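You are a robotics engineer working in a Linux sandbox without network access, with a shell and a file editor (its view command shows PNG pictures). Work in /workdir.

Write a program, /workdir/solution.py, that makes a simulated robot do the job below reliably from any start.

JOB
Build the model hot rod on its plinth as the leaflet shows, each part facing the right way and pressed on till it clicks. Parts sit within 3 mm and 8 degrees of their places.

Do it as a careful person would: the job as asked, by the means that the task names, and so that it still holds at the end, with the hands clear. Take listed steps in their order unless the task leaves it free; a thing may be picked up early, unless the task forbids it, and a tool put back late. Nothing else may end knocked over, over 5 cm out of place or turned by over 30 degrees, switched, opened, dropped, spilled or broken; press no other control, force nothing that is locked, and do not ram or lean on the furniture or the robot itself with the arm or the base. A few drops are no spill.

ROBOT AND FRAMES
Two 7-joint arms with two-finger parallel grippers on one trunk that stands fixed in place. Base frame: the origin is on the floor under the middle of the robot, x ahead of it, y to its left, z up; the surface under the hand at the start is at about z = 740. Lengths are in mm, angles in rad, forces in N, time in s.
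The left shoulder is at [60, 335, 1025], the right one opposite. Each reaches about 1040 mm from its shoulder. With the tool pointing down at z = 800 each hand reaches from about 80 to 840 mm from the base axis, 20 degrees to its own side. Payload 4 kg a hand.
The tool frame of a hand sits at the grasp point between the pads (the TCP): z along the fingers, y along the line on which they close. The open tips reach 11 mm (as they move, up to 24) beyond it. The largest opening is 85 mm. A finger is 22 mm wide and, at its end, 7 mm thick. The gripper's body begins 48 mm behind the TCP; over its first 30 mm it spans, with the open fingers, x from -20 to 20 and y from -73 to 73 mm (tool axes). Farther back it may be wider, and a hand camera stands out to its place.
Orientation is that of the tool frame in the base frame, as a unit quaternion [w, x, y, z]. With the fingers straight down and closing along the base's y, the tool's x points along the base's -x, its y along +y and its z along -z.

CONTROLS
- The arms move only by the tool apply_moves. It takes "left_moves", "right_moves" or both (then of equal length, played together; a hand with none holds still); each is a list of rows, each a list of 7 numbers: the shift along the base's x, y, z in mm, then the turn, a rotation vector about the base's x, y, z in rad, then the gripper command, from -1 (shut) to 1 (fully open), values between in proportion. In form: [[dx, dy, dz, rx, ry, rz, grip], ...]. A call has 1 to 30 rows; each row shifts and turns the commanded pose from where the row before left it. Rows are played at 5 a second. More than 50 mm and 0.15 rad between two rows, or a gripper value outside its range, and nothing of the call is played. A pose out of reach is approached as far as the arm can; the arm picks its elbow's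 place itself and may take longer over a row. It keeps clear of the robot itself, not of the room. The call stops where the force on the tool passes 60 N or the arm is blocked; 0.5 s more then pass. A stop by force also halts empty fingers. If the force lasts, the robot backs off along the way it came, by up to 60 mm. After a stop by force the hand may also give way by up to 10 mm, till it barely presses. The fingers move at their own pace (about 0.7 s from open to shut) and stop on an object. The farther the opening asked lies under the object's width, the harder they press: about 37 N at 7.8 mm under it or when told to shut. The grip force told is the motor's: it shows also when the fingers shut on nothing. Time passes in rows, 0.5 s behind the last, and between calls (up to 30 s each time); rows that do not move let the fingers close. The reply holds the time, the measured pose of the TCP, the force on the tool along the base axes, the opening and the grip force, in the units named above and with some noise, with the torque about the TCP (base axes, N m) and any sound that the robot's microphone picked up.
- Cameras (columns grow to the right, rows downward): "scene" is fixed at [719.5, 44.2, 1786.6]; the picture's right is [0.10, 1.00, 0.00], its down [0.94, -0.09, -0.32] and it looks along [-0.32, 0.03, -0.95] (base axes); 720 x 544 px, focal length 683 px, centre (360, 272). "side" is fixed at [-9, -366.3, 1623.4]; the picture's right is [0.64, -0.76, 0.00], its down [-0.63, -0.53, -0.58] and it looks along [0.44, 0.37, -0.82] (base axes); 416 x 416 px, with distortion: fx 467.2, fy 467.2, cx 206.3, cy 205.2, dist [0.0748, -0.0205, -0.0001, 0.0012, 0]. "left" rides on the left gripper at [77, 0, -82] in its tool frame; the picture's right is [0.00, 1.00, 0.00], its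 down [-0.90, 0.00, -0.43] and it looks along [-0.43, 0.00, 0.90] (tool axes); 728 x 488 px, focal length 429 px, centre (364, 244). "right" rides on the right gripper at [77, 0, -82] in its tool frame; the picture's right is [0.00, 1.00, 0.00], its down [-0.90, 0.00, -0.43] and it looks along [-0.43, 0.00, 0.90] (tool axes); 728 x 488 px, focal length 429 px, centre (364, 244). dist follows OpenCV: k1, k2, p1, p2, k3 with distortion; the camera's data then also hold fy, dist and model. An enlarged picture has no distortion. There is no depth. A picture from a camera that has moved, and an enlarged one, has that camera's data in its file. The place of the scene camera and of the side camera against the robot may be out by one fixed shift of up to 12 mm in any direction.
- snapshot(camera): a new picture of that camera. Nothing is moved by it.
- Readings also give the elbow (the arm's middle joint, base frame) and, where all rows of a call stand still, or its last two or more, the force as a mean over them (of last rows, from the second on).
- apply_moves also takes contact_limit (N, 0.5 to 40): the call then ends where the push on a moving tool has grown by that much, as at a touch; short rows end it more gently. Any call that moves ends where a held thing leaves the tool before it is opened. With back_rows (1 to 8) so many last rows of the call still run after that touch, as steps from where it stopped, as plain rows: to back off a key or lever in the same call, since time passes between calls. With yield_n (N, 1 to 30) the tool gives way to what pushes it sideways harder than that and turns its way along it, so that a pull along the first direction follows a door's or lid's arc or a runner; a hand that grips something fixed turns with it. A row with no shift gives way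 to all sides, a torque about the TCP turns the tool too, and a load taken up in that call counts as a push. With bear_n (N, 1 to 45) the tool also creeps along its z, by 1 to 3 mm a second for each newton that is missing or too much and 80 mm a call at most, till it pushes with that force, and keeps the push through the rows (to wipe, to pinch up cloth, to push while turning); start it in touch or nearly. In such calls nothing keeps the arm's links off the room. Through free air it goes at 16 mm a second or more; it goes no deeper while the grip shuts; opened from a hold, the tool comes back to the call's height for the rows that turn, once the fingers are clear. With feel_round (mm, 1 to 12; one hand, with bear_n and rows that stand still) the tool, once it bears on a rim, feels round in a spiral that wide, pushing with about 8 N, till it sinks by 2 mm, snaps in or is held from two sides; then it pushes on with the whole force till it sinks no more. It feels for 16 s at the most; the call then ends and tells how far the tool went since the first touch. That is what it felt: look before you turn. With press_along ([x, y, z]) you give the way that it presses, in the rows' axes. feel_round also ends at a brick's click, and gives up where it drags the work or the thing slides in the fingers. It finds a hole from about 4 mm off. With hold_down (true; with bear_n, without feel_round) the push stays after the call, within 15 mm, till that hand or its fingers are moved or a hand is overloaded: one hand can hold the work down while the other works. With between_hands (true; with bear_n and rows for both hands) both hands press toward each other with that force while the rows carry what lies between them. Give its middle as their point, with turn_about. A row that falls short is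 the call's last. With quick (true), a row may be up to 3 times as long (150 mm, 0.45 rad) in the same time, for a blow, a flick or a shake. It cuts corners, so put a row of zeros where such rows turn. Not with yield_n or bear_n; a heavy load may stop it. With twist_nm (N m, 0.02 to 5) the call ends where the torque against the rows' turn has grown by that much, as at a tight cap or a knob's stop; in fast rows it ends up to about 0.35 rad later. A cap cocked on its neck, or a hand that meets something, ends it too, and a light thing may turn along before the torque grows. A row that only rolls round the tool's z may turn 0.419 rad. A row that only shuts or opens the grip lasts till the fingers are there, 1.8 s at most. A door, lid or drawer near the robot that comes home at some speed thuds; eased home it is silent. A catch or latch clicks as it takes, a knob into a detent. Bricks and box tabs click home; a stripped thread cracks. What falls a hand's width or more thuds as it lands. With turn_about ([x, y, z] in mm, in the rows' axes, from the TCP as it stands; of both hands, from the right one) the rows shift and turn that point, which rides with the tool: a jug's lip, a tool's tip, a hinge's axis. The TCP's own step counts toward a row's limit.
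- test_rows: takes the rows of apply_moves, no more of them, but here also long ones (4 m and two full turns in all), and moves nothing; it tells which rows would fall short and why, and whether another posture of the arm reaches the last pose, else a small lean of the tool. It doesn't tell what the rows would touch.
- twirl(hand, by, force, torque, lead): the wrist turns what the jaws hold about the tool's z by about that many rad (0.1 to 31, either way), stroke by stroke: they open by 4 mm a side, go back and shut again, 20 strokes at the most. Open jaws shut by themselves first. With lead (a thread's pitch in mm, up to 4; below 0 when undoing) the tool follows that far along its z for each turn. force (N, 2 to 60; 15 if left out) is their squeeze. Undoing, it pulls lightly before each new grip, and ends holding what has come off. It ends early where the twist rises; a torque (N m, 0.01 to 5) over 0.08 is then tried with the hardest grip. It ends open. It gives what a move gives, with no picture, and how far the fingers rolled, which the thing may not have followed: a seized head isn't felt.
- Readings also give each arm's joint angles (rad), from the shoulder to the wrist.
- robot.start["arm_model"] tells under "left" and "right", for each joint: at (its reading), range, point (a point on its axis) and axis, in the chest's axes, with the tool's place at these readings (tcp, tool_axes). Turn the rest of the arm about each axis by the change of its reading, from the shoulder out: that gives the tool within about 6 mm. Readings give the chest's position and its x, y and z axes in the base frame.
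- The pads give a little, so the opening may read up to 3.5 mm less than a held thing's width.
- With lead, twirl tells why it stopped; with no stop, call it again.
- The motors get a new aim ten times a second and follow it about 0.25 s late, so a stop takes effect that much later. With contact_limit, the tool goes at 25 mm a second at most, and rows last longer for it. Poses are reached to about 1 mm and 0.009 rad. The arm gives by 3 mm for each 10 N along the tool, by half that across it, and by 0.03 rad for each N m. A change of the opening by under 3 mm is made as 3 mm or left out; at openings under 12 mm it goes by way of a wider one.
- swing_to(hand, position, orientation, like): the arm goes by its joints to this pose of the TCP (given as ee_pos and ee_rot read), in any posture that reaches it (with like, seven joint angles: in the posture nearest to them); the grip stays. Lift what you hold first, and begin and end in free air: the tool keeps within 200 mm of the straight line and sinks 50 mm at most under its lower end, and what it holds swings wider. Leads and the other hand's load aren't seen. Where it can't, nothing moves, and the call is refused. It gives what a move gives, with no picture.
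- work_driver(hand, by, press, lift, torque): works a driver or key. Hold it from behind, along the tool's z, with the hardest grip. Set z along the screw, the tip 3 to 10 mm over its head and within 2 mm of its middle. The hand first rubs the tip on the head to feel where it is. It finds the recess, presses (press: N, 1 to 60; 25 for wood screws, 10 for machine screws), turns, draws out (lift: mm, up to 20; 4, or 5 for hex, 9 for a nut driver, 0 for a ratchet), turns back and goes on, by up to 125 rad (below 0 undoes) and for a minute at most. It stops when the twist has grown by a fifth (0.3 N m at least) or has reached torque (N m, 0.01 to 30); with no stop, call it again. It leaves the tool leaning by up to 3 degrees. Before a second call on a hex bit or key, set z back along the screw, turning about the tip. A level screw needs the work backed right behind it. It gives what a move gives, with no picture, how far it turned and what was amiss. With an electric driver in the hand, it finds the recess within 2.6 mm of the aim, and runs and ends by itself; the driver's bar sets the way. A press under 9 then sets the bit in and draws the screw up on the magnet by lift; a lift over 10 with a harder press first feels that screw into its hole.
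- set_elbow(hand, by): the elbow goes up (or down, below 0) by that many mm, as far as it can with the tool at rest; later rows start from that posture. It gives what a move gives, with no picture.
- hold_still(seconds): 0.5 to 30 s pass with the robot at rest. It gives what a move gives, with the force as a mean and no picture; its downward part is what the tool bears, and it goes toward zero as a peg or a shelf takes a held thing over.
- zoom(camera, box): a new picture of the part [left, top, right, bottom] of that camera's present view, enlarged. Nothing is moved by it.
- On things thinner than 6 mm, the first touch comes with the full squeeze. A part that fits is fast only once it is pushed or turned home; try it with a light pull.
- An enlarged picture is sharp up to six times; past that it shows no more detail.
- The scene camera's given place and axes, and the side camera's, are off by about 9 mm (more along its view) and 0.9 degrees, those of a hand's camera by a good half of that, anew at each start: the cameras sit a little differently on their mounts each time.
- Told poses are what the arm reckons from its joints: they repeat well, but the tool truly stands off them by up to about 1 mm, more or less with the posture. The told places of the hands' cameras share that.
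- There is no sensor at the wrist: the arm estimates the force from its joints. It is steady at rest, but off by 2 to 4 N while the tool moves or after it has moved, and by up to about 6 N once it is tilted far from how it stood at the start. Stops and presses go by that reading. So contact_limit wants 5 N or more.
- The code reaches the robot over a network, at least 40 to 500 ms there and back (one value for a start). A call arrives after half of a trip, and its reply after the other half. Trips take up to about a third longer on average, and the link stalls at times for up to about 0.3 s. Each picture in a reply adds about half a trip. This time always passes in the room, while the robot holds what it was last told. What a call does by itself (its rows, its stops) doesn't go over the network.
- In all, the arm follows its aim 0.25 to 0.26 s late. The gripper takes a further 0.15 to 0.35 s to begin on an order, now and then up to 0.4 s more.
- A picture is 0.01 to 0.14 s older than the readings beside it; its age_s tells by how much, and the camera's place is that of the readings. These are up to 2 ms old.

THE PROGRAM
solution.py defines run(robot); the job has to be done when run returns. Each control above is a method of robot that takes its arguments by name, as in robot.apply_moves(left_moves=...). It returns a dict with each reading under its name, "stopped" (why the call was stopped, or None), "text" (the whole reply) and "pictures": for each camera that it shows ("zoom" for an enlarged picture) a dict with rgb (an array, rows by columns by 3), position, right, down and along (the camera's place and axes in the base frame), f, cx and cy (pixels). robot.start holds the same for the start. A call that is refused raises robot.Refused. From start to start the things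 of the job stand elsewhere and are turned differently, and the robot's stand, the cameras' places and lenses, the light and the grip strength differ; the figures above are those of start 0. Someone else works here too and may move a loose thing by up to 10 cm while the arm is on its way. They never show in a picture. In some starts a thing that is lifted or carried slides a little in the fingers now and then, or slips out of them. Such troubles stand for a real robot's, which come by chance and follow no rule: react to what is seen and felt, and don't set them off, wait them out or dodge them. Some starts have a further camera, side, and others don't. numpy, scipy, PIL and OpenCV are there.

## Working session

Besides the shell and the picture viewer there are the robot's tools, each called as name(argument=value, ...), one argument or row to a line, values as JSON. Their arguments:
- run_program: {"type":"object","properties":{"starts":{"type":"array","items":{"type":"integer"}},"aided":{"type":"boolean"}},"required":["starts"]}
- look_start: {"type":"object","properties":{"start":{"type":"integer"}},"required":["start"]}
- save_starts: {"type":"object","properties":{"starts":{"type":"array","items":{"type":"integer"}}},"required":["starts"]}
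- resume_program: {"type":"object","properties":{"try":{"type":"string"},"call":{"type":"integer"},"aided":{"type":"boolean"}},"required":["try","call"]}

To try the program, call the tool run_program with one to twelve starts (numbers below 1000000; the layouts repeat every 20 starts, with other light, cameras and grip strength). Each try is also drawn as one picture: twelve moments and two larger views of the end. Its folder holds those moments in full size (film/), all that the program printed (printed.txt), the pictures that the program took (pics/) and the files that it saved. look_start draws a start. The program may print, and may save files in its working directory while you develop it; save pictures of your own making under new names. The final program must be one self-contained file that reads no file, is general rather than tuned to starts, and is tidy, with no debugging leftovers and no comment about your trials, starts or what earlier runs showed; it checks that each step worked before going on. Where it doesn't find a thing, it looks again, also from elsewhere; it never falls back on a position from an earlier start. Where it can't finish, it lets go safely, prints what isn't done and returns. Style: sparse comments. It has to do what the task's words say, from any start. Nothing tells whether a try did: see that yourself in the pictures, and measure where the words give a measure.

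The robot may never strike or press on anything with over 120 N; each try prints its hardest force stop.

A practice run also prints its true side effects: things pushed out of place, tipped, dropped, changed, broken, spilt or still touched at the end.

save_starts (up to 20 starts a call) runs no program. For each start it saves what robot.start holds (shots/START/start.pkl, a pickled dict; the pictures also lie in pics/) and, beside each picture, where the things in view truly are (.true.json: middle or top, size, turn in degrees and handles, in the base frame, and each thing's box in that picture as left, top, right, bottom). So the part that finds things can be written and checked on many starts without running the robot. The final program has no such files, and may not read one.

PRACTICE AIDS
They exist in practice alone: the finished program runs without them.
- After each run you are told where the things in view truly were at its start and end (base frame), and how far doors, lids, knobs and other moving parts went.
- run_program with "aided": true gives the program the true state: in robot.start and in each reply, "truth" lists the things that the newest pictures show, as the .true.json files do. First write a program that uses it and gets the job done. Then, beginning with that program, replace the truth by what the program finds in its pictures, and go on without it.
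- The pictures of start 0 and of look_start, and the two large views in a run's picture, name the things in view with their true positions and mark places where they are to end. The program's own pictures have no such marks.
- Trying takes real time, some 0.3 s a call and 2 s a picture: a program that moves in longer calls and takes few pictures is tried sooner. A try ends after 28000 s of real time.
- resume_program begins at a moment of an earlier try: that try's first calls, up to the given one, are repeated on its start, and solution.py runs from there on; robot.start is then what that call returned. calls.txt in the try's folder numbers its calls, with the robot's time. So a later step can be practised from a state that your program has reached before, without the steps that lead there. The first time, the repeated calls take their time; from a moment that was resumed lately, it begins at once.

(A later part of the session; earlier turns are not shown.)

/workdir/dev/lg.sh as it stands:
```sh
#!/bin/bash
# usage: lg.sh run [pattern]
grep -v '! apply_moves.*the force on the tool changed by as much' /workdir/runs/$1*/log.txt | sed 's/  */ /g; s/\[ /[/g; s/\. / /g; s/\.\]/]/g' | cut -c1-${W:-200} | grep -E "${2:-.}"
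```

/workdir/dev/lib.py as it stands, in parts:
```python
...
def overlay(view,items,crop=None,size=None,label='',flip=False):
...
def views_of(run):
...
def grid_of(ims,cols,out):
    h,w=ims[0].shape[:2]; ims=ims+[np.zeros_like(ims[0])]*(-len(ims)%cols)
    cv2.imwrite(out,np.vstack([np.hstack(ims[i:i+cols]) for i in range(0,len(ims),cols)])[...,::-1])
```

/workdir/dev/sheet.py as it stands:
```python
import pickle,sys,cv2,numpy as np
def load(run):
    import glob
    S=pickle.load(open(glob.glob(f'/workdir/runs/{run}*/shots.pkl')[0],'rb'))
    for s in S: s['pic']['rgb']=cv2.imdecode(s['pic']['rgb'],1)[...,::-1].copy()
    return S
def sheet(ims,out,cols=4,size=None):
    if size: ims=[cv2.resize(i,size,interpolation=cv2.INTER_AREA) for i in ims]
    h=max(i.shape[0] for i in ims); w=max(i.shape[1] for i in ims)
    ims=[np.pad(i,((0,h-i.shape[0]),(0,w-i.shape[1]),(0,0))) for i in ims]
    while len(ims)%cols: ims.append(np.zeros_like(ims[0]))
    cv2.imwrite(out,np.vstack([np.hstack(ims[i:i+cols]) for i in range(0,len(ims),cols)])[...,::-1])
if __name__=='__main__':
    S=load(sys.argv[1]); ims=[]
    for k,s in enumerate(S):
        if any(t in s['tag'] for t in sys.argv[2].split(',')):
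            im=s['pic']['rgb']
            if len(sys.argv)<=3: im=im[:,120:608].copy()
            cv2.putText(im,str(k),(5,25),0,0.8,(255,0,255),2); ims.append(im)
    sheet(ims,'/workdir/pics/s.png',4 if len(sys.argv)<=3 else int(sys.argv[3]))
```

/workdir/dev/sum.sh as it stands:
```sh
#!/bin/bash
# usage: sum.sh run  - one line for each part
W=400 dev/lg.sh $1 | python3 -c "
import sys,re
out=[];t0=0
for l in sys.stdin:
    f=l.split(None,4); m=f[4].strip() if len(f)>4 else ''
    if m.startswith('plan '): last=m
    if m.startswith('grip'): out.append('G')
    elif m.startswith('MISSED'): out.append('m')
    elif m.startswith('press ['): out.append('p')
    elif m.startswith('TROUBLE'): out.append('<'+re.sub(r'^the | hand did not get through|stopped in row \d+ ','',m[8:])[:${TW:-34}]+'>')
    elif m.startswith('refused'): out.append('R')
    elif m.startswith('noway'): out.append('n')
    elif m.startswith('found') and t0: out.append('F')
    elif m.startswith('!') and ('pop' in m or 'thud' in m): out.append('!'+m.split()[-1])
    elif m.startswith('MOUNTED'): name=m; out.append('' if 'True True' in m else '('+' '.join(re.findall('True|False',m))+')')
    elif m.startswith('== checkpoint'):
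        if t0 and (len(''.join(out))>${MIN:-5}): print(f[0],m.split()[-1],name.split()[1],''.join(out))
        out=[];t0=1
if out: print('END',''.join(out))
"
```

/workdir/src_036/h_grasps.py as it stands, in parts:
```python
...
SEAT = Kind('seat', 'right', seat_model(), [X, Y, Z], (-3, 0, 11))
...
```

run_program(
  starts=[319,302,303,300,301,305,308],
)

```text
start 319: the program ran to its end; ended at 2526 s after 1392 calls; force stops 0; side effects: none; picture: runs/040_start319/film.png
truly, at the start (base frame, mm): chassis plinth middle [442.0, 1.0, 767.0], turned -22.0 degrees; narrow wheel middle [316.0, 335.0, 768.0], turned -92.0 degrees; narrow wheel middle [313.0, 245.0, 768.0], turned -92.0 degrees; wide wheel middle [302.0, -178.0, 773.0], turned -83.0 degrees; wide wheel middle [313.0, -267.0, 773.0], turned -83.0 degrees; engine block middle [573.0, 289.0, 766.0], turned 7.0 degrees; ribbed blower middle [491.0, 177.0, 758.0], turned -155.0 degrees; air scoop middle [449.0, 409.0, 757.0], turned 23.0 degrees; radiator middle [418.0, 220.0, 754.0], turned 143.0 degrees; headlamp bar middle [477.0, 295.0, 754.0], turned 112.0 degrees; exhaust stack middle [460.0, 345.0, 755.0], turned 33.0 degrees; exhaust stack middle [331.0, 159.0, 747.0], turned -47.0 degrees; car body middle [406.0, -190.0, 766.0], turned -33.0 degrees; bucket seat middle [480.0, -358.0, 759.0], turned -85.0 degrees; bucket seat middle [516.0, -355.0, 759.0], turned -52.0 degrees; steering column middle [403.0, -390.0, 754.0], turned 102.0 degrees
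truly, at the end (base frame, mm): chassis plinth middle [378.0, -1.0, 767.0], turned -25.0 degrees; narrow wheel middle [280.0, -1.0, 777.0], turned -25.0 degrees; narrow wheel middle [316.0, 75.0, 777.0], turned -25.0 degrees; wide wheel middle [427.0, -73.0, 782.0], turned -25.0 degrees; wide wheel middle [465.0, 7.0, 782.0], turned -25.0 degrees; engine block middle [337.0, 19.0, 806.0], turned -25.0 degrees; ribbed blower middle [330.0, 22.0, 828.0], turned -25.0 degrees; air scoop middle [333.0, 20.0, 842.0], turned -25.0 degrees; radiator middle [299.0, 37.0, 811.0], turned -26.0 degrees; headlamp bar middle [284.0, 44.0, 800.0], turned -25.0 degrees; exhaust stack middle [320.0, -10.0, 805.0], turned 155.0 degrees; exhaust stack middle [349.0, 50.0, 805.0], turned -25.0 degrees; car body middle [401.0, -12.0, 807.0], turned -25.0 degrees; bucket seat middle [410.0, -30.0, 819.0], turned -25.0 degrees; bucket seat middle [421.0, -7.0, 819.0], turned -25.0 degrees; steering column middle [385.0, -18.0, 819.0], turned -25.0 degrees
unseen []
The hot rod is built.

start 302: the program ran to its end; ended at 2175 s after 1262 calls; force stops 0; side effects: none; picture: runs/040_start302/film.png
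truly, at the start (base frame, mm): chassis plinth middle [482.0, 151.0, 767.0], turned -5.0 degrees; narrow wheel middle [348.0, 463.0, 768.0], turned -88.0 degrees; narrow wheel middle [351.0, 373.0, 768.0], turned -88.0 degrees; wide wheel middle [339.0, -29.0, 773.0], turned -86.0 degrees; wide wheel middle [344.0, -119.0, 773.0], turned -86.0 degrees; engine block middle [545.0, 386.0, 766.0], turned -138.0 degrees; ribbed blower middle [629.0, 398.0, 758.0], turned -58.0 degrees; air scoop middle [555.0, 577.0, 757.0], turned 77.0 degrees; radiator middle [412.0, 444.0, 751.0], turned 180.0 degrees; headlamp bar middle [432.0, 327.0, 752.0], turned -90.0 degrees; exhaust stack middle [404.0, 502.0, 747.0], turned -94.0 degrees; exhaust stack middle [509.0, 524.0, 755.0], turned -82.0 degrees; car body middle [477.0, -68.0, 766.0], turned 85.0 degrees; bucket seat middle [521.0, -274.0, 755.0], turned 102.0 degrees; bucket seat middle [535.0, -165.0, 759.0], turned -81.0 degrees; steering column middle [452.0, -204.0, 758.0], turned -70.0 degrees
truly, at the end (base frame, mm): chassis plinth middle [482.0, 151.0, 767.0], turned -5.0 degrees; narrow wheel middle [391.0, 116.0, 777.0], turned -5.0 degrees; narrow wheel middle [398.0, 200.0, 777.0], turned -5.0 degrees; wide wheel middle [554.0, 100.0, 782.0], turned -5.0 degrees; wide wheel middle [562.0, 188.0, 782.0], turned -5.0 degrees; engine block middle [438.0, 154.0, 806.0], turned -5.0 degrees; ribbed blower middle [430.0, 155.0, 828.0], turned -5.0 degrees; air scoop middle [433.0, 155.0, 842.0], turned -5.0 degrees; radiator middle [395.0, 158.0, 811.0], turned -5.0 degrees; headlamp bar middle [379.0, 159.0, 800.0], turned -5.0 degrees; exhaust stack middle [437.0, 188.0, 805.0], turned -5.0 degrees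; exhaust stack middle [431.0, 121.0, 805.0], turned 175.0 degrees; car body middle [508.0, 148.0, 807.0], turned -4.0 degrees; bucket seat middle [525.0, 160.0, 819.0], turned -5.0 degrees; bucket seat middle [523.0, 135.0, 819.0], turned -5.0 degrees; steering column middle [495.0, 137.0, 819.0], turned -5.0 degrees
unseen []
The hot rod is built.

start 303: the program ran to its end; ended at 2098 s after 1281 calls; force stops 0; side effects: none; picture: runs/040_start303/film.png
truly, at the start (base frame, mm): chassis plinth middle [599.0, -43.0, 767.0], turned -88.0 degrees; narrow wheel middle [446.0, 280.0, 768.0], turned -88.0 degrees; narrow wheel middle [449.0, 190.0, 768.0], turned -88.0 degrees; wide wheel middle [460.0, -202.0, 773.0], turned -95.0 degrees; wide wheel middle [451.0, -292.0, 773.0], turned -95.0 degrees; engine block middle [598.0, 165.0, 766.0], turned -172.0 degrees; ribbed blower middle [514.0, 282.0, 754.0], turned -89.0 degrees; air scoop middle [524.0, 351.0, 757.0], turned 162.0 degrees; radiator middle [660.0, 250.0, 754.0], turned 59.0 degrees; headlamp bar middle [736.0, 160.0, 750.0], turned -15.0 degrees; exhaust stack middle [610.0, 319.0, 755.0], turned -144.0 degrees; exhaust stack middle [693.0, 315.0, 765.0], turned -90.0 degrees; car body middle [580.0, -255.0, 766.0], turned -90.0 degrees; bucket seat middle [630.0, -434.0, 759.0], turned -77.0 degrees; bucket seat middle [526.0, -370.0, 756.0], turned 64.0 degrees; steering column middle [519.0, -434.0, 755.0], turned -165.0 degrees
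truly, at the end (base frame, mm): chassis plinth middle [605.0, -44.0, 767.0], turned -88.0 degrees; narrow wheel middle [559.0, 42.0, 777.0], turned -88.0 degrees; narrow wheel middle [643.0, 46.0, 777.0], turned -88.0 degrees; wide wheel middle [564.0, -122.0, 782.0], turned -88.0 degrees; wide wheel middle [652.0, -118.0, 782.0], turned -88.0 degrees; engine block middle [603.0, 1.0, 806.0], turned -88.0 degrees; ribbed blower middle [602.0, 9.0, 828.0], turned -87.0 degrees; air scoop middle [602.0, 5.0, 842.0], turned -86.0 degrees; radiator middle [601.0, 43.0, 811.0], turned -88.0 degrees; headlamp bar middle [600.0, 60.0, 800.0], turned -87.0 degrees; exhaust stack middle [569.0, 3.0, 805.0], turned 92.0 degrees; exhaust stack middle [636.0, 5.0, 805.0], turned -87.0 degrees; car body middle [606.0, -70.0, 807.0], turned -88.0 degrees; bucket seat middle [594.0, -86.0, 819.0], turned -89.0 degrees; bucket seat middle [619.0, -85.0, 819.0], turned -88.0 degrees; steering column middle [593.0, -58.0, 819.0], turned -88.0 degrees
unseen []
The hot rod is built.

start 300: the program ran to its end; ended at 3328 s after 1853 calls; force stops 0; side effects: none; picture: runs/040_start300/film.png
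truly, at the start (base frame, mm): chassis plinth middle [520.0, 70.0, 767.0], turned -90.0 degrees; narrow wheel middle [339.0, 421.0, 768.0], turned -87.0 degrees; narrow wheel middle [344.0, 331.0, 768.0], turned -87.0 degrees; wide wheel middle [361.0, -154.0, 773.0], turned -96.0 degrees; wide wheel middle [352.0, -244.0, 773.0], turned -96.0 degrees; engine block middle [435.0, 259.0, 766.0], turned -139.0 degrees; ribbed blower middle [642.0, 350.0, 750.0], turned 82.0 degrees; air scoop middle [445.0, 495.0, 751.0], turned -164.0 degrees; radiator middle [604.0, 292.0, 754.0], turned -126.0 degrees; headlamp bar middle [438.0, 370.0, 754.0], turned 88.0 degrees; exhaust stack middle [522.0, 415.0, 765.0], turned 90.0 degrees; exhaust stack middle [567.0, 408.0, 755.0], turned -1.0 degrees; car body middle [438.0, -210.0, 766.0], turned 43.0 degrees; bucket seat middle [567.0, -323.0, 759.0], turned -173.0 degrees; bucket seat middle [400.0, -278.0, 755.0], turned -12.0 degrees; steering column middle [431.0, -326.0, 754.0], turned -89.0 degrees
truly, at the end (base frame, mm): chassis plinth middle [519.0, 71.0, 767.0], turned -88.0 degrees; narrow wheel middle [474.0, 158.0, 777.0], turned -88.0 degrees; narrow wheel middle [559.0, 160.0, 777.0], turned -88.0 degrees; wide wheel middle [477.0, -6.0, 782.0], turned -88.0 degrees; wide wheel middle [565.0, -4.0, 782.0], turned -88.0 degrees; engine block middle [518.0, 115.0, 806.0], turned -89.0 degrees; ribbed blower middle [517.0, 123.0, 828.0], turned -88.0 degrees; air scoop middle [518.0, 120.0, 842.0], turned -88.0 degrees; radiator middle [517.0, 158.0, 811.0], turned -89.0 degrees; headlamp bar middle [516.0, 175.0, 800.0], turned -88.0 degrees; exhaust stack middle [484.0, 118.0, 805.0], turned 92.0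 degrees; exhaust stack middle [551.0, 120.0, 805.0], turned -88.0 degrees; car body middle [520.0, 45.0, 807.0], turned -88.0 degrees; bucket seat middle [508.0, 28.0, 819.0], turned -88.0 degrees; bucket seat middle [533.0, 29.0, 819.0], turned -88.0 degrees; steering column middle [507.0, 57.0, 819.0], turned -88.0 degrees
unseen []
The hot rod is built.

start 301: the program ran to its end; ended at 2347 s after 1431 calls; force stops 0; side effects: none; picture: runs/040_start301/film.png
truly, at the start (base frame, mm): chassis plinth middle [399.0, 83.0, 767.0], turned -157.0 degrees; narrow wheel middle [239.0, 382.0, 768.0], turned -91.0 degrees; narrow wheel middle [237.0, 292.0, 768.0], turned -91.0 degrees; wide wheel middle [256.0, -124.0, 773.0], turned -93.0 degrees; wide wheel middle [251.0, -214.0, 773.0], turned -93.0 degrees; engine block middle [329.0, 305.0, 766.0], turned 63.0 degrees; ribbed blower middle [381.0, 392.0, 758.0], turned -70.0 degrees; air scoop middle [355.0, 446.0, 757.0], turned -90.0 degrees; radiator middle [429.0, 235.0, 753.0], turned -90.0 degrees; headlamp bar middle [479.0, 306.0, 754.0], turned -85.0 degrees; exhaust stack middle [302.0, 421.0, 747.0], turned 99.0 degrees; exhaust stack middle [493.0, 415.0, 765.0], turned -90.0 degrees; car body middle [326.0, -117.0, 766.0], turned -89.0 degrees; bucket seat middle [501.0, -382.0, 755.0], turned 99.0 degrees; bucket seat middle [308.0, -348.0, 751.0], turned 54.0 degrees; steering column middle [438.0, -302.0, 758.0], turned -52.0 degrees
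truly, at the end (base frame, mm): chassis plinth middle [399.0, 83.0, 767.0], turned -158.0 degrees; narrow wheel middle [464.0, 156.0, 777.0], turned -158.0 degrees; narrow wheel middle [497.0, 78.0, 777.0], turned -158.0 degrees; wide wheel middle [312.0, 95.0, 782.0], turned -158.0 degrees; wide wheel middle [346.0, 13.0, 782.0], turned -158.0 degrees; engine block middle [440.0, 100.0, 806.0], turned -158.0 degrees; ribbed blower middle [448.0, 103.0, 828.0], turned -158.0 degrees; air scoop middle [444.0, 102.0, 842.0], turned -156.0 degrees; radiator middle [480.0, 116.0, 811.0], turned -158.0 degrees; headlamp bar middle [495.0, 123.0, 800.0], turned -158.0 degrees; exhaust stack middle [431.0, 133.0, 805.0], turned 22.0 degrees; exhaust stack middle [456.0, 70.0, 805.0], turned -158.0 degrees; car body middle [375.0, 73.0, 807.0], turned -158.0 degrees; bucket seat middle [365.0, 55.0, 819.0], turned -157.0 degrees; bucket seat middle [355.0, 79.0, 819.0], turned -158.0 degrees; steering column middle [382.0, 90.0, 819.0], turned -158.0 degrees
unseen []
The hot rod is built.

start 305: the program ran to its end; ended at 2250 s after 1346 calls; force stops 0; side effects: none; picture: runs/040_start305/film.png
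truly, at the start (base frame, mm): chassis plinth middle [495.0, 122.0, 767.0], turned -2.0 degrees; narrow wheel middle [355.0, 401.0, 768.0], turned -96.0 degrees; narrow wheel middle [345.0, 312.0, 768.0], turned -96.0 degrees; wide wheel middle [358.0, -178.0, 773.0], turned -97.0 degrees; wide wheel middle [347.0, -267.0, 773.0], turned -97.0 degrees; engine block middle [542.0, 259.0, 766.0], turned 46.0 degrees; ribbed blower middle [645.0, 353.0, 750.0], turned 75.0 degrees; air scoop middle [575.0, 478.0, 754.0], turned 71.0 degrees; radiator middle [605.0, 251.0, 754.0], turned 1.0 degrees; headlamp bar middle [455.0, 378.0, 754.0], turned 39.0 degrees; exhaust stack middle [519.0, 423.0, 755.0], turned -159.0 degrees; exhaust stack middle [587.0, 406.0, 765.0], turned -91.0 degrees; car body middle [451.0, -126.0, 766.0], turned 145.0 degrees; bucket seat middle [553.0, -313.0, 759.0], turned 12.0 degrees; bucket seat middle [579.0, -360.0, 755.0], turned -57.0 degrees; steering column middle [517.0, -257.0, 758.0], turned 36.0 degrees
truly, at the end (base frame, mm): chassis plinth middle [496.0, 123.0, 767.0], turned -2.0 degrees; narrow wheel middle [406.0, 84.0, 777.0], turned -2.0 degrees; narrow wheel middle [409.0, 168.0, 777.0], turned -2.0 degrees; wide wheel middle [573.0, 164.0, 782.0], turned 178.0 degrees; wide wheel middle [570.0, 76.0, 782.0], turned 178.0 degrees; engine block middle [451.0, 124.0, 806.0], turned -2.0 degrees; ribbed blower middle [443.0, 124.0, 828.0], turned -2.0 degrees; air scoop middle [447.0, 124.0, 842.0], turned -2.0 degrees; radiator middle [409.0, 126.0, 811.0], turned -2.0 degrees; headlamp bar middle [392.0, 126.0, 800.0], turned -2.0 degrees; exhaust stack middle [446.0, 91.0, 805.0], turned 178.0 degrees; exhaust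 stack middle [449.0, 158.0, 805.0], turned -2.0 degrees; car body middle [522.0, 122.0, 807.0], turned -2.0 degrees; bucket seat middle [537.0, 109.0, 819.0], turned -2.0 degrees; bucket seat middle [538.0, 134.0, 819.0], turned -2.0 degrees; steering column middle [509.0, 110.0, 819.0], turned -1.0 degrees
unseen []
The hot rod is built.

start 308: the program ran to its end; ended at 2094 s after 1293 calls; force stops 0; side effects: none; picture: runs/040_start308/film.png
truly, at the start (base frame, mm): chassis plinth middle [420.0, 129.0, 767.0], turned -148.0 degrees; narrow wheel middle [302.0, 451.0, 768.0], turned -89.0 degrees; narrow wheel middle [305.0, 361.0, 768.0], turned -89.0 degrees; wide wheel middle [312.0, -74.0, 773.0], turned -89.0 degrees; wide wheel middle [314.0, -164.0, 773.0], turned -89.0 degrees; engine block middle [380.0, 362.0, 766.0], turned 35.0 degrees; ribbed blower middle [586.0, 365.0, 755.0], turned -49.0 degrees; air scoop middle [414.0, 550.0, 751.0], turned -22.0 degrees; radiator middle [475.0, 376.0, 754.0], turned 52.0 degrees; headlamp bar middle [365.0, 427.0, 750.0], turned 179.0 degrees; exhaust stack middle [434.0, 481.0, 755.0], turned 7.0 degrees; exhaust stack middle [542.0, 465.0, 765.0], turned -90.0 degrees; car body middle [430.0, -105.0, 766.0], turned -90.0 degrees; bucket seat middle [480.0, -322.0, 751.0], turned 46.0 degrees; bucket seat middle [371.0, -269.0, 759.0], turned -78.0 degrees; steering column middle [423.0, -299.0, 754.0], turned 34.0 degrees
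truly, at the end (base frame, mm): chassis plinth middle [420.0, 127.0, 767.0], turned -147.0 degrees; narrow wheel middle [471.0, 210.0, 777.0], turned -147.0 degrees; narrow wheel middle [516.0, 139.0, 777.0], turned -147.0 degrees; wide wheel middle [332.0, 123.0, 782.0], turned -147.0 degrees; wide wheel middle [379.0, 48.0, 782.0], turned -147.0 degrees; engine block middle [457.0, 151.0, 806.0], turned -147.0 degrees; ribbed blower middle [464.0, 155.0, 828.0], turned -148.0 degrees; air scoop middle [461.0, 153.0, 842.0], turned -146.0 degrees; radiator middle [493.0, 174.0, 811.0], turned -147.0 degrees; headlamp bar middle [507.0, 183.0, 800.0], turned -147.0 degrees; exhaust stack middle [442.0, 181.0, 805.0], turned 33.0 degrees; exhaust stack middle [478.0, 124.0, 805.0], turned -147.0 degrees; car body middle [398.0, 113.0, 807.0], turned -147.0 degrees; bucket seat middle [391.0, 93.0, 819.0], turned -148.0 degrees; bucket seat middle [377.0, 114.0, 819.0], turned -147.0 degrees; steering column middle [401.0, 130.0, 819.0], turned -147.0 degrees
unseen []
The hot rod is built.
```

```bash
cd /workdir; cat runs/040_start319/printed.txt | head; for s in 319 302 303 300 301 305 308; do echo "--- $s"; dev/sum.sh 040_start$s 2>&1 | cut -c1-330 | head -40; done
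```

```text
unseen []
The hot rod is built.
--- 319
261 m1 narrow G<car is not to be made out>GRRp
376 m2 narrow nG!thud<left arm was stopped: stopped (lef>FFGp
1263 m16 windscreen <pictures of the windscreen disagre>GGp
--- 302
756 m10 headlamp GG<headlamp bar is not in the grip>GGp
--- 303
351 m3 wide G<place of the wide wheel is out of >G<no clear way for the right arm>Gp
--- 300
231 m1 narrow nGnG<place of the narrow wheel is out o>nGp
1022 m6 exhaust G<left arm was stopped: stopped (lef>FG<exhaust has slipped out>Gp
--- 301
621 m9 air <air scoop is not where it was>FGp
731 m10 headlamp G<left: (left hand): the force on th>GGp
1007 m13 steering G<steering column is not where it wa>FGGp
1173 m14 seat GGmpp(False True)<seat has not clicked on><seat is not on its peg>Gp
--- 305
690 m9 air G<air scoop is not in the grip><air scoop is not where it was>FGp
--- 308
1061 m14 seat GGpp(False True)<seat has not clicked on><seat is not on its peg>Gp
```

```bash
cd /workdir; cat dev/seg.sh; N=1,70 W=190 dev/seg.sh 040_start308 m14 'carry'; echo; N=1,90 W=190 dev/seg.sh 040_start301 m14 'carry'
```

```text
#!/bin/bash
# usage: seg.sh run from_checkpoint [exclude regex] ; N lines
W=${W:-170} dev/lg.sh $1 | awk -v a="checkpoint $2\$" '$0~a{p=1;next} /== checkpoint/{p=0} p' | grep -vE "${3:-zzzz}" | cut -d' ' -f1,4- | sed -n "${N:-1,40}p"
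1063 v177 plan seat right 18.07 up [0 1 -0] tilt 30.06 w 8.50 room 12.00 [0 0 1]
1070 v179 examine seat 0.78 (0.86 0.01) (289 288 268 268 138)
1070 v179 plan seat right 17.80 up [0 1 -0] tilt 30.04 w 8.50 room 12.00 [0 0 1]
1075 v179 grip 7.90 8.50 32.80 [2.7 -1.8 -0.9]
1081 v180 hold [0.46 0.8 0.79 0.73] 1 [1.13 0.46 0.81] [-0.02 0.23 -0.36]
1083 v180 fed 1.99 [-0.33 -0.46 1.99] [-1.5 -2.7 8.3]
1086 v180 plan seat right 6.12 up [0 0 1] tilt 0.00 w 8.50 room 12.00 None
1095 v182 examine seat 0.89 (1.29 0.01) (325 325 287 284 174)
1095 v182 plan seat right 5.89 up [0 -0 1] tilt 0.15 w 8.50 room 12.00 None
1100 v182 grip 7.90 8.50 32.80 [-0.4 -1 0.5]
1107 v183 hold [0.69 0.83 0.71 0.6 ] 1 [-0.17 0.2 -0.17] [-0.51 0.09 -0.04]
1108 v184 car 0.54 (0.54) [0.37 -0.07 -0.32] [-0 0.1 0.06]
1112 v185 hold [0.78 0.74 0.74 0.44] 0 [0 0 0] [0 0 0]
1113 v186 car 0.56 (0.56) [-0.38 -0.25 0.12] [0.02 -0.07 0.01]
1115 v186 off [0 0] [-0.96 -0 0.09] [0.44 0.45 0.27] [0 -2 0.2] tilt 0.92
1116 v186 fed 0.77 [0.75 0.24 0.77] [1 -1 -0.1]
1123 v186 ! apply_moves None snap
1123 v186 press [0.6 5.4 9 12.5 15.9 19.3 21.9] [-2 -8.4 22.1] 7.90
1130 v187 car 0.54 (0.54) [-0.1 0.17 -0.11] [0.01 0.04 -0.02]
1132 v188 sits seat True 0.86 [-0.7 -0 0 ][0 1 1]
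1132 v188 MOUNTED seat True True [419.9 128.1]

1175 v200 plan seat right 19.37 up [-1 0.01 -0.02] tilt 23.46 w 21.60 room 12.00 [0 0 1]
1182 v202 examine seat 0.83 (1.08 0.02) (326 326 293 293 184)
1182 v202 plan seat right 19.14 up [-1 0 0] tilt 22.36 w 21.60 room 12.00 [0 0 1]
1187 v202 grip 22.10 21.60 41.80 [-1.6 1.3 -0.3]
1194 v203 hold [0.39 0.66 0.71 0.71] 2 [0.71 0.78 0.13] [-0.14 -1.5 -0.46]
1197 v203 fed 2.07 [-0.12 -0.04 2.07] [-2.2 1.8 0.6]
1200 v203 plan seat right 6.02 up [0 0 1] tilt 0.00 w 8.50 room 12.00 None
1210 v205 examine seat 0.86 (1.07 0.00) (309 308 308 274 274)
1210 v205 plan seat right 5.65 up [0 0 1] tilt 0.01 w 8.50 room 12.00 None
1215 v205 grip 8.20 8.50 41.70 [-2.5 1.9 -1.7]
1222 v206 hold [0.23 0.69 0.69 0.49] 1 [-0.95 1.04 -0.71] [0.13 -0.19 0.29]
1223 v207 car 0.51 (0.51) [-0.55 0.53 0.39] [0.11 0.07 0.03]
1227 v208 hold [0.65 0.78 0.78 0.55] 1 [-0.12 0.57 -0.14] [0.2 -0 -0.03]
1228 v209 car 0.57 (0.57) [-0.32 -0.14 -0.2 ] [-0.03 -0.04 0.01]
1230 v209 off [0 0] [0.94 0 -0.19] [-0.35 0.47 0.29] [-0.5 1 -3 ] tilt 0.42
1233 v209 fed 1.19 [0.55 -0.43 1.19] [-0.8 -4.3 4.2]
1237 v209 ! apply_moves None snap
1237 v209 press [11.2 15.1 18.9 21.7] [-4.8 -8.7 18.7] 8.20
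1244 v210 car 0.50 (0.50 0.47 0.44) [0.17 -0.12 0.02] [0 0.01 -0.07]
1246 v211 sits seat True 0.90 [-0.5 -0.1 0.2][0 1 1]
1246 v211 MOUNTED seat True True [399.7 83.3]
```

```bash
cd /workdir; N=1,70 W=190 dev/seg.sh 040_start308 m13 'carry'; echo; N=10,90 W=190 dev/seg.sh 040_start301 m13 'carry'
```

```text
902 v147 plan seat right 22.82 up [0 1 -0] tilt 7.74 w 8.50 room 12.00 [0 0.26 0.97]
910 v149 examine seat 0.84 (1.22 0.01) (306 306 305 271 270)
910 v149 plan seat right 22.56 up [0 1 -0] tilt 7.52 w 8.50 room 12.00 [0 0.26 0.97]
915 v149 grip 7.90 8.50 32.50 [0.4 -1 1.7]
921 v150 hold [0.37 0.68 0.7 0.7 ] 1 [0.21 0.65 0.11] [0.03 0.01 -0.04]
924 v150 fed 2.68 [-0.31 -0.06 2.68] [-0.3 -3.5 7.8]
927 v150 plan seat right 6.06 up [0 0 1] tilt 0.00 w 8.50 room 12.00 None
936 v152 examine seat 0.89 (7.25 0.03) (321 321 321 284 283)
936 v152 plan seat right 5.71 up [0 -0 1] tilt 0.11 w 8.50 room 12.00 None
941 v152 grip 7.90 8.50 32.60 [0.2 -0.5 2.5]
947 v153 hold [0.71 0.79 0.81 0.63] 1 [0.13 0.29 0.05] [-0.59 -0.03 -0.03]
948 v154 car 0.54 (0.54) [0.65 0.73 -0.23] [-0.08 0.01 0.01]
952 v155 hold [0.49 0.62 0.67 0.47] 2 [3.5 0.6 0.8] [-0.6 5.3 -0.8]
953 v156 car 0.58 (0.58) [-0.16 -0 -0.11] [0.01 -0.07 0.05]
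955 v156 off [0 0] [0 0 0] [-0.72 0.45 0.28] [0.2 0.3 1.4] tilt 5.60
958 v156 fed -0.41 [-1.12 2.16 -0.42] [-1.4 1.6 2.7]
967 v156 press [5 8.5 11.9 15.4 19 22.4 25.9 29.2 32.7] [-6.7 -8 34.1] 7.90
970 v157 hold [0.52 0.59 0.71 0.47] 2 [0.25 0.54 0.11] [-0.48 0.02 0.3 ]
971 v158 car 0.57 (0.57) [-0.29 0.3 -0.06] [-0.01 0.01 0.04]
971 v158 on peg? [-1.2 -3 -1 ] 1.16
974 v159 hold [0.44 0.68 0.57 0.63] 1 [0.46 -0.2 0.27] [-0.03 0.07 -0.17]
975 v160 car 0.56 (0.56) [1.15 1.37 -0.1 ] [0 0.01 0.58]
977 v160 off [-1.6 0 ] [0 0 0] [-0.13 -0.24 -0.16] [0.6 -0.9 1.1] tilt 5.79
980 v160 fed 3.24 [-1 0.6 3.2] [-1 -1.6 11.2]
981 v160 fed 3.14 [-0.8 0.8 3.1] [-0.7 -1.1 10.8]
987 v160 press [13.1 16.6 19.8 23.3 26.7 30.1] [-4.2 -7 31.2] 7.90
990 v161 hold [0.53 0.73 0.68 0.59] 1 [-0.17 0.39 -0.15] [-0.23 0.01 0.08]
991 v162 car 0.57 (0.57) [-0.09 -0 0.16] [0 -0 0.02]
991 v162 on peg? [-0.7 0.1 3.2] 0.43
997 v163 car 0.56 (0.56) [0.15 0.31 -0.1 ] [-0.04 0.01 -0.01]
999 v164 sits seat False 0.49 [-0.6 -2.5 -0.7][-3 0 -1]
1001 v164 MOUNTED seat False True [420 127.4]
1001 v164 TROUBLE the seat has not clicked on 
1010 v166 car 0.48 (0.48 0.45 0.42) [-0.06 -0.29 0.53] [0.02 0.08 -0.08]
1012 v167 sits seat False 0.14 [-1.3 1.9 0.1][2 1 1]
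1018 v169 examine seat 0.76 (10.49 0.34) (169 74 71 55 52)
1018 v169 TROUBLE the seat is not on its peg 
1021 v169 plan seat left 6.11 up [0.01 -0.33 0.95] tilt 18.98 w 8.50 room 4.98 None
1028 v171 examine seat 0.96 (0.43 0.01) (288 115 115 114 89)
1028 v171 plan seat left 5.85 up [-0 -0.32 0.95] tilt 18.52 w 8.50 room 5.27 None
1033 v171 grip 7.90 8.50 33.10 [0 -2.4 3.6]
1038 v172 hold [0.69 0.76 0.64 0.46] 1 [-0.19 0.16 -0.1 ] [0.44 -0.01 -0.14]
1039 v173 car 0.54 (0.54) [-0.12 -0.45 -0.11] [0.13 -0.05 -0.02]
1043 v174 hold [0.72 0.82 0.84 0.87] 1 [0.3 -0.08 0.1 ] [0.2 0.23 0.15]
1044 v175 car 0.58 (0.58) [0.11 0.11 0.27] [0.03 0.02 0.04]
1046 v175 off [0 0] [0 0 0] [0.31 0.64 0.18] [0.4 -1 2 ] tilt 0.93
1049 v175 fed 1.28 [-0.08 0.03 1.28] [-1.8 0.6 10.6]
1052 v175 ! apply_moves None snap
1052 v175 press [13.2 17.3 21.1] [-4.7 2.7 23.1] 7.90
1059 v176 car 0.54 (0.54) [-0.09 0.24 -0.16] [-0.04 -0 0.01]
1061 v177 sits seat True 0.85 [-0.3 -0.1 0.3][-0 0 0]
1061 v177 MOUNTED seat True True [419.9 127.9]

1044 v173 plan seat right 5.35 up [-0 0 1] tilt 0.04 w 8.50 room 12.00 None
1049 v173 grip 8.20 8.50 42.10 [-3.6 0.4 -0.9]
1055 v174 hold [0.32 0.74 0.69 0.54] 1 [-0.59 -0.48 -0.36] [-0.11 -0.08 -0.08]
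1056 v175 car 0.53 (0.53) [-0.43 -0.41 -0.02] [-0.06 -0.1 0.04]
1060 v176 hold [0.52 0.53 0.62 0.18] 2 [3.3 0.5 0.9] [0.3 4.7 -1.3]
1061 v177 car 0.56 (0.56) [0.04 0.01 -0.03] [0.02 -0.02 0.01]
1063 v177 off [0 0] [0 0 0] [-0.41 0.1 -0.34] [-1.7 0.6 -2.2] tilt 4.71
1065 v177 fed 3.96 [0.6 -1 4 ] [-4.3 -2.6 7.6]
1066 v177 fed 3.86 [0.7 -0.6 3.9] [-4 -1.3 8.5]
1066 v177 MISSED seat
1069 v178 hold [0.49 0.52 0.51 0.59] 1 [2.78 0.12 1.83] [0.07 0.33 -0.09]
1070 v179 car 0.56 (0.56) [-0.3 0.07 0.13] [0.03 0 0.01]
1072 v179 off [-1.6 0 ] [0 0 0] [-0.61 0.82 -0.5 ] [-1.8 0 -2.7] tilt 5.02
1074 v179 fed 2.20 [0.78 0.22 2.2 ] [-2 -0.3 6.6]
1080 v179 press [13.4 16.9 21 23.8 27.5 31.3] [-6.6 -5.2 28.6] 8.20
1083 v180 hold [0.37 0.38 0.5 0.16] 2 [3.7 0.4 0.6] [-1.7 5.6 -1.2]
1084 v181 car 0.56 (0.56) [0.48 0.09 -0.04] [-0.03 0.02 -0.05]
1084 v181 on peg? [-2.68 -2.69 1.15] 5.76
1087 v182 hold [0.36 0.3 0.43 0.15] 2 [1.05 -0.29 0.4 ] [0.76 1 -0.02]
1088 v183 car 0.56 (0.56) [-0.13 -0.21 -0.06] [0.01 -0.02 0.02]
1090 v183 off [1.6 0 ] [0 0 0] [-0.48 0 0.23] [-2 0.7 -2.2] tilt 11.61
1094 v183 fed 1.33 [-0.08 -0.29 1.33] [-3.7 -2.4 9.6]
1100 v183 press [15.3 19.2 22.2 25.8 30 33.1] [-5.5 -7.2 30.9] 8.20
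1103 v184 hold [0.43 0.46 0.37 0.17] 1 [0.02 0.24 -0.01] [-0.14 -0.02 0.08]
1104 v185 car 0.54 (0.54) [-0.23 -0.34 -0.14] [0.04 0.02 -0.06]
1104 v185 on peg? [-1.09 -1.42 1.58] 0.69
1110 v186 car 0.52 (0.52) [0.07 0.16 0.18] [-0.02 -0.02 -0.05]
1112 v187 sits seat False 0.44 [-1.3 0.1 0.1][-0 0 -0]
1114 v187 MOUNTED seat False True [399.8 83.4]
1114 v187 TROUBLE the seat has not clicked on 
1123 v189 car 0.46 (0.46 0.43 0.40) [0.69 0.12 0.13] [-0.06 0.15 0.08]
1125 v190 sits seat False 0.07 [-1.1 -1.5 0.6][-1 1 1]
1131 v192 examine seat 0.77 (15.47 0.30) (184 73 68 61 54)
1131 v192 TROUBLE the seat is not on its peg 
1134 v192 plan seat left 6.05 up [0.01 -0.29 0.96] tilt 16.81 w 8.50 room 5.88 None
1141 v194 examine seat 0.87 (1.14 0.01) (268 266 264 138 137)
1141 v194 plan seat left 6.05 up [-0 -0.29 0.96] tilt 17.15 w 8.50 room 5.03 None
1146 v194 grip 8.20 8.50 41.90 [-0.7 -0.1 0.8]
1151 v195 hold [0.33 0.74 0.75 0.45] 1 [-0.43 0.56 -0.21] [0.1 -0.08 -0.18]
1152 v196 car 0.51 (0.51) [0.21 -0.26 -0.03] [0.01 -0.15 -0.1 ]
1156 v197 hold [0.68 0.76 0.75 0.2 ] 1 [0.06 -0.46 -0.07] [0.46 0.15 0.04]
1157 v198 car 0.55 (0.55) [-0.19 -0.15 -0.17] [0.05 -0.01 -0.01]
1159 v198 off [0 0] [0 0 0] [0.02 0.58 0.48] [-1 -0.7 1.2] tilt 0.20
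1160 v198 fed 1.18 [0.21 0.09 1.18] [-1.9 1.5 1.2]
1164 v198 ! apply_moves None snap
1164 v198 press [4.3 8.9 13.2 16.2] [-5.1 4.3 17.4] 8.20
1171 v199 car 0.51 (0.51) [0.1 0.06 -0.02] [-0.01 0.04 0.1 ]
1173 v200 sits seat True 0.81 [-0.4 -0.1 0.2][-0 1 -0]
1173 v200 MOUNTED seat True True [399 83.3]
```

```bash
cd /workdir; cat dev/sf.py; CROP=1.7 python3 dev/sf.py 040_start308 '^hold' 400 4 153 162
```

```text
# show fits: sf.py run regex [size] [cols] [from] [to]
import sys,re; sys.path.insert(0,'/workdir/dev')
from lib import *
get,R,F=views_of(sys.argv[1]); size=int(sys.argv[3]) if len(sys.argv)>3 else 320; cols=int(sys.argv[4]) if len(sys.argv)>4 else 4
a=int(sys.argv[5]) if len(sys.argv)>5 else 0; b=int(sys.argv[6]) if len(sys.argv)>6 else 9999
ims=[]
for tag,ks,name,T,line in F:
    if re.search(sys.argv[2],line+' '+name):
        for k in ks:
            if a<=k<=b:
                v=get(k); sh=KIND[name].shape if name!='car' else car_of(v.rec['built'])
                if name=='car': ims.append(cv2.resize(overlay(v,[(sh,T)],label=f'{k} car'),(size*3//2,size))[:,size//4:size//4+size])
                else: ims.append(overlay(v,[(sh,T)],float(os.environ.get('CROP',1.4)),size,f'{k} {tag} {name}'))
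print(len(ims)); grid_of(ims[:40],cols,'/workdir/pics/sf.png')
4
```

View /workdir/pics/sf.png

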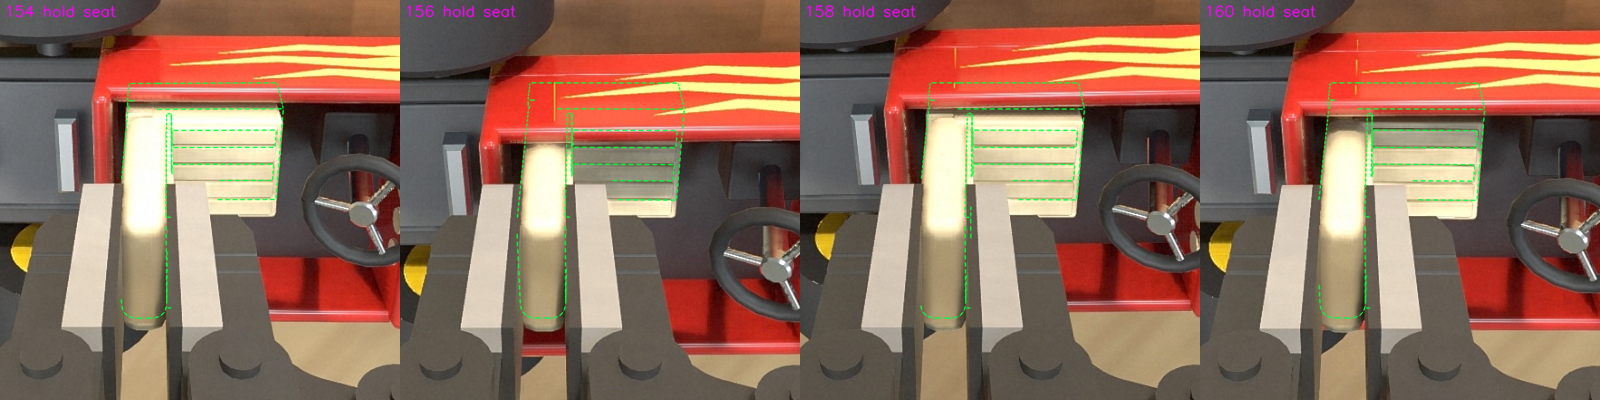

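```bash
cd /workdir; cat dev/lib.py; cat > /tmp/s1.py <<'EOF'
import sys; sys.path.insert(0,'/workdir/dev')
from lib import *
ims=[]
for run,ks in (('040_start308',(152,154)),('040_start301',(173,175))):
    get,R,F=views_of(run)
    for k in ks:
        v=get(k); T=[f[3] for f in F if f[0]=='hold' and k in f[1]][0]
        T0=v.tool@v.rec['held'][1]
        ims.append(overlay(v,[(SEAT.shape,T0 if k==ks[1] else T)],1.3,500,f'{k} before' if k==ks[1] else f'{k} fit'))
        if k==ks[1]: ims.append(overlay(v,[(SEAT.shape,T)],1.3,500,f'{k} fit'))
grid_of(ims,3,'/workdir/pics/sf.png')
EOF
python3 /tmp/s1.py
```

```text
import sys,glob,pickle,os,time,json
sys.path.insert(0,'/workdir/dev')
from sheet import load,sheet
for _f in sorted(glob.glob('/workdir/src/*.py')): exec(compile(open(_f).read(),_f,'exec'))
def note(*a,show=None): print(*[round(x,2) if isinstance(x,float) else x for x in a])
np.set_printoptions(precision=2,suppress=True,linewidth=200)
def overlay(view,items,crop=None,size=None,label='',flip=False):
    im=(255*(view.rgb/255.)**0.8).astype('u1')
    pts=[]
    for shape,T in items:
        k=visible_edges(view,shape,T); P=apply(T,shape.edge_points[k]); t=shape.tangents[k]@T[:3,:3].T*shape.lengths[k,None]*0.3
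        pts.append((view.project(P-t)[0],view.project(P+t)[0]))
    s=1; o=np.zeros(2)
    if crop is not None:
        uv=view.project(np.vstack([apply(T,sh.corners) for sh,T in items]))[0]; c=(uv.min(0)+uv.max(0))/2; r=(uv.max(0)-uv.min(0)).max()/2*crop
        s=size/2/r; o=c-r
        im=cv2.warpAffine(im,np.array([[s,0,-o[0]*s],[0,s,-o[1]*s]]),(size,size),flags=cv2.INTER_LINEAR)
    for A,B in pts:
        for a,b in zip((A-o)*s*16,(B-o)*s*16): cv2.line(im,tuple(a.astype(int).tolist()),tuple(b.astype(int).tolist()),(0,255,60),1,cv2.LINE_AA,4)
    if flip: im=im[::-1,::-1].copy()
    cv2.putText(im,label,(4,16),0,0.5,(255,0,255),1,cv2.LINE_AA)
    return im
def yawpose(p,deg): return pose(p,turn(Z*np.radians(deg)))
class H_:
    def __init__(s,name): s.name=name; s.correction=np.eye(4); s.wood=np.array([127.,100,76])
def loadv(run,tags=None):
    S=load(run); hands={h:H_(h) for h in HANDS}; out=[]
    for k,s in enumerate(S):
        if tags and not any(s['tag'].startswith(t) for t in tags): continue
        im=s['pic']['rgb']
        if im.shape[1]>800: s['pic']['rgb']=stitched([[im[:488,:728],im[:488,728:]],[im[488:,:728],im[488:,728:]]])
        v=View(s['pic'],s['corr']); v.hand=hands[s['hand']]; v.tool=s['tool']; v.tag=s['tag']; v.number=k; v.rec=s
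        v.blockers=[(fingers(round(s['opening'])),s['tool'])]; out.append(v)
    return out,hands
def pp(T): return str(T[:3,3].round(1))+str(np.degrees(turn_vector(T[:3,:3])).round(2))
def ortho(v,T,O,U,V,ur,vr,k=8,grid=5,label=''):
    u=np.arange(ur[0],ur[1],1/k); w=np.arange(vr[1],vr[0],-1/k)
    P=np.array(O,float)+u[None,:,None]*np.array(U,float)+w[:,None,None]*np.array(V,float)
    im=sample(v.rgb,v.project(apply(T,P))[0]); im=(255*(im/255.)**0.8).astype('u1'); g=im.copy()
    for a in np.arange(np.ceil(ur[0]/grid)*grid,ur[1],grid):
        x=int(round((a-ur[0])*k)); cv2.line(g,(x,0),(x,9999),(0,255,255),1)
    for a in np.arange(np.ceil(vr[0]/grid)*grid,vr[1],grid):
        y=int(round((vr[1]-a)*k)); cv2.line(g,(0,y),(9999,y),(0,255,255),1)
    im=cv2.addWeighted(im,0.7,g,0.3,0)
    for a in np.arange(np.ceil(ur[0]/grid/2)*grid*2,ur[1],grid*2): cv2.putText(im,f'{a:.0f}',(int((a-ur[0])*k)-8,12),0,0.4,(255,255,0),1)
    for a in np.arange(np.ceil(vr[0]/grid/2)*grid*2,vr[1],grid*2): cv2.putText(im,f'{a:.0f}',(0,int((vr[1]-a)*k)+4),0,0.4,(255,255,0),1)
    cv2.putText(im,label,(30,im.shape[0]-6),0,0.5,(255,0,255),1)
    return im
class Cc: pass
def scene(st):
    """calibrated mat views of a start, by side, and the layout"""
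    f=f'/workdir/dev/scene{st}.pkl'
    run={6:'010',0:'010'}.get(st,RUNS.get(st,'011'))+f'_start{st}'
    V,H=loadv(run)
    if not os.path.exists(f):
        views=V[:6]; c=Cc()
        g=sweep(views, CHASSIS, (480, 40), (240, 330), np.arange(0, 360, 4), 4); T=best_of((rough_support(views,CHASSIS,T),T) for T in g)[1]
        g=sweep(views, STAND, T[:2, 3] + (190, 0), (130, 200), np.arange(-24, 25, 3), 4); S=best_of((rough_support(views,STAND,T),T) for T in g)[1]
        c.plinth=calibrate([v for v in V[6:] if v.tag!='mat' and v.size[0]>800],T)[0]
        for v in V: v.T=v.told@v.hand.correction
        c.stand=best_fit(views,STAND,[S])[1]; c.boards=[]
        for side in (1,-1):
            M=find_board(c,views,MAT,c.plinth[:2,3]+(20,290*side),(130,150),np.arange(-9,10,3))
            vs=[v for v in V if v.tag=='mat' and (v.hand.name=='left')==(side>0)]
            if edge_support(vs,MAT,M)[1]>1000: M=best_fit(vs,MAT,[M])[1]
            c.boards.append((MAT,M))
            c.boards.append((RACK,find_board(c,vs+views,RACK,M[:2,3]+(-175,0),(60,130),np.arange(-36,37,4))))
        pickle.dump(dict(plinth=c.plinth,stand=c.stand,boards=[T for _,T in c.boards],corr={h:H[h].correction for h in H}),open(f,'wb'))
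    L=pickle.load(open(f,'rb')); c=Cc(); c.plinth,c.stand=L['plinth'],L['stand']; c.boards=list(zip((MAT,RACK,MAT,RACK),L['boards'])); c.parts=[]
    for v in V: v.T=v.told@L['corr'][v.hand.name]
    c.views={h:[v for v in V if v.tag=='mat' and v.hand.name==h] for h in HANDS}; c.mats=dict(zip(HANDS,L['boards'][::2]))
    for h in HANDS:
        g=table_grid(c.plinth[:2,3],(120,400),10); px=[on_grid(v,v.softened,g,TABLE)[on_grid(v,v.free,g,TABLE)>0] for v in V[:6] if v.hand.name==h]
        H[h].wood=np.median(np.vstack(px),0)
    c.truth={}
    for j in glob.glob(f'/workdir/shots/{st%20}/pics/*.true.json'):
        for t in json.load(open(j))['things']: c.truth[(t['name'],tuple(t['centre']))]=t
    c.truth=list(c.truth.values())
    return c
RUNS={}
_src=open('/workdir/dev/dev.py').read()
exec(_src[_src.index("class _Counting"):_src.index("def checkpoint")]); exec(_src[_src.index("def restore"):_src.index("_travel=")]); import pickle as _pk; _N=[0]; _CELL=[None]
class NoRobot:
    start=None; Refused=RuntimeError
def state(run,name): return restore(NoRobot(),glob.glob(f'/workdir/runs/{run}*/state_{name}.pkl')[0])
def _all(f):
    out=[]
    with open(f,'rb') as h:
        while True:
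            try: out.append(pickle.load(h))
            except EOFError: return out
def views_of(run):
    d=glob.glob(f'/workdir/runs/{run}'+'*'*(run[-1]!='/'))[0]; R=_all(d+'/views.pkl') if os.path.exists(d+'/views.pkl') else []; cache={}
    def get(k):
        if k not in cache:
            s=R[k]; v=View(dict(s['pic'],rgb=cv2.imdecode(s['pic']['rgb'],1)[...,::-1]),s['corr']); v.hand=H_(s['hand']); v.hand.correction=s['corr']
            if s['wood'] is not None: v.hand.wood=s['wood']
            v.tool=s['tool']; v.rec=s; v.number=k
            v.blockers=[(fingers(round(s['opening'])),s['tool']),(gripper(round(s['other'][1])),s['other'][0])]; cache[k]=v
        return cache[k]
    return get,R,(_all(d+'/fits.pkl') if os.path.exists(d+'/fits.pkl') else [])
KIND={k.name:k for k in EASIEST_FIRST}
@lru_cache(None)
def car_of(n): return Assembly([(CHASSIS,np.eye(4))]+[(k.shape,T) for k,T in LEAFLET[:n-1]])
def grid_of(ims,cols,out):
    h,w=ims[0].shape[:2]; ims=ims+[np.zeros_like(ims[0])]*(-len(ims)%cols)
    cv2.imwrite(out,np.vstack([np.hstack(ims[i:i+cols]) for i in range(0,len(ims),cols)])[...,::-1])
```

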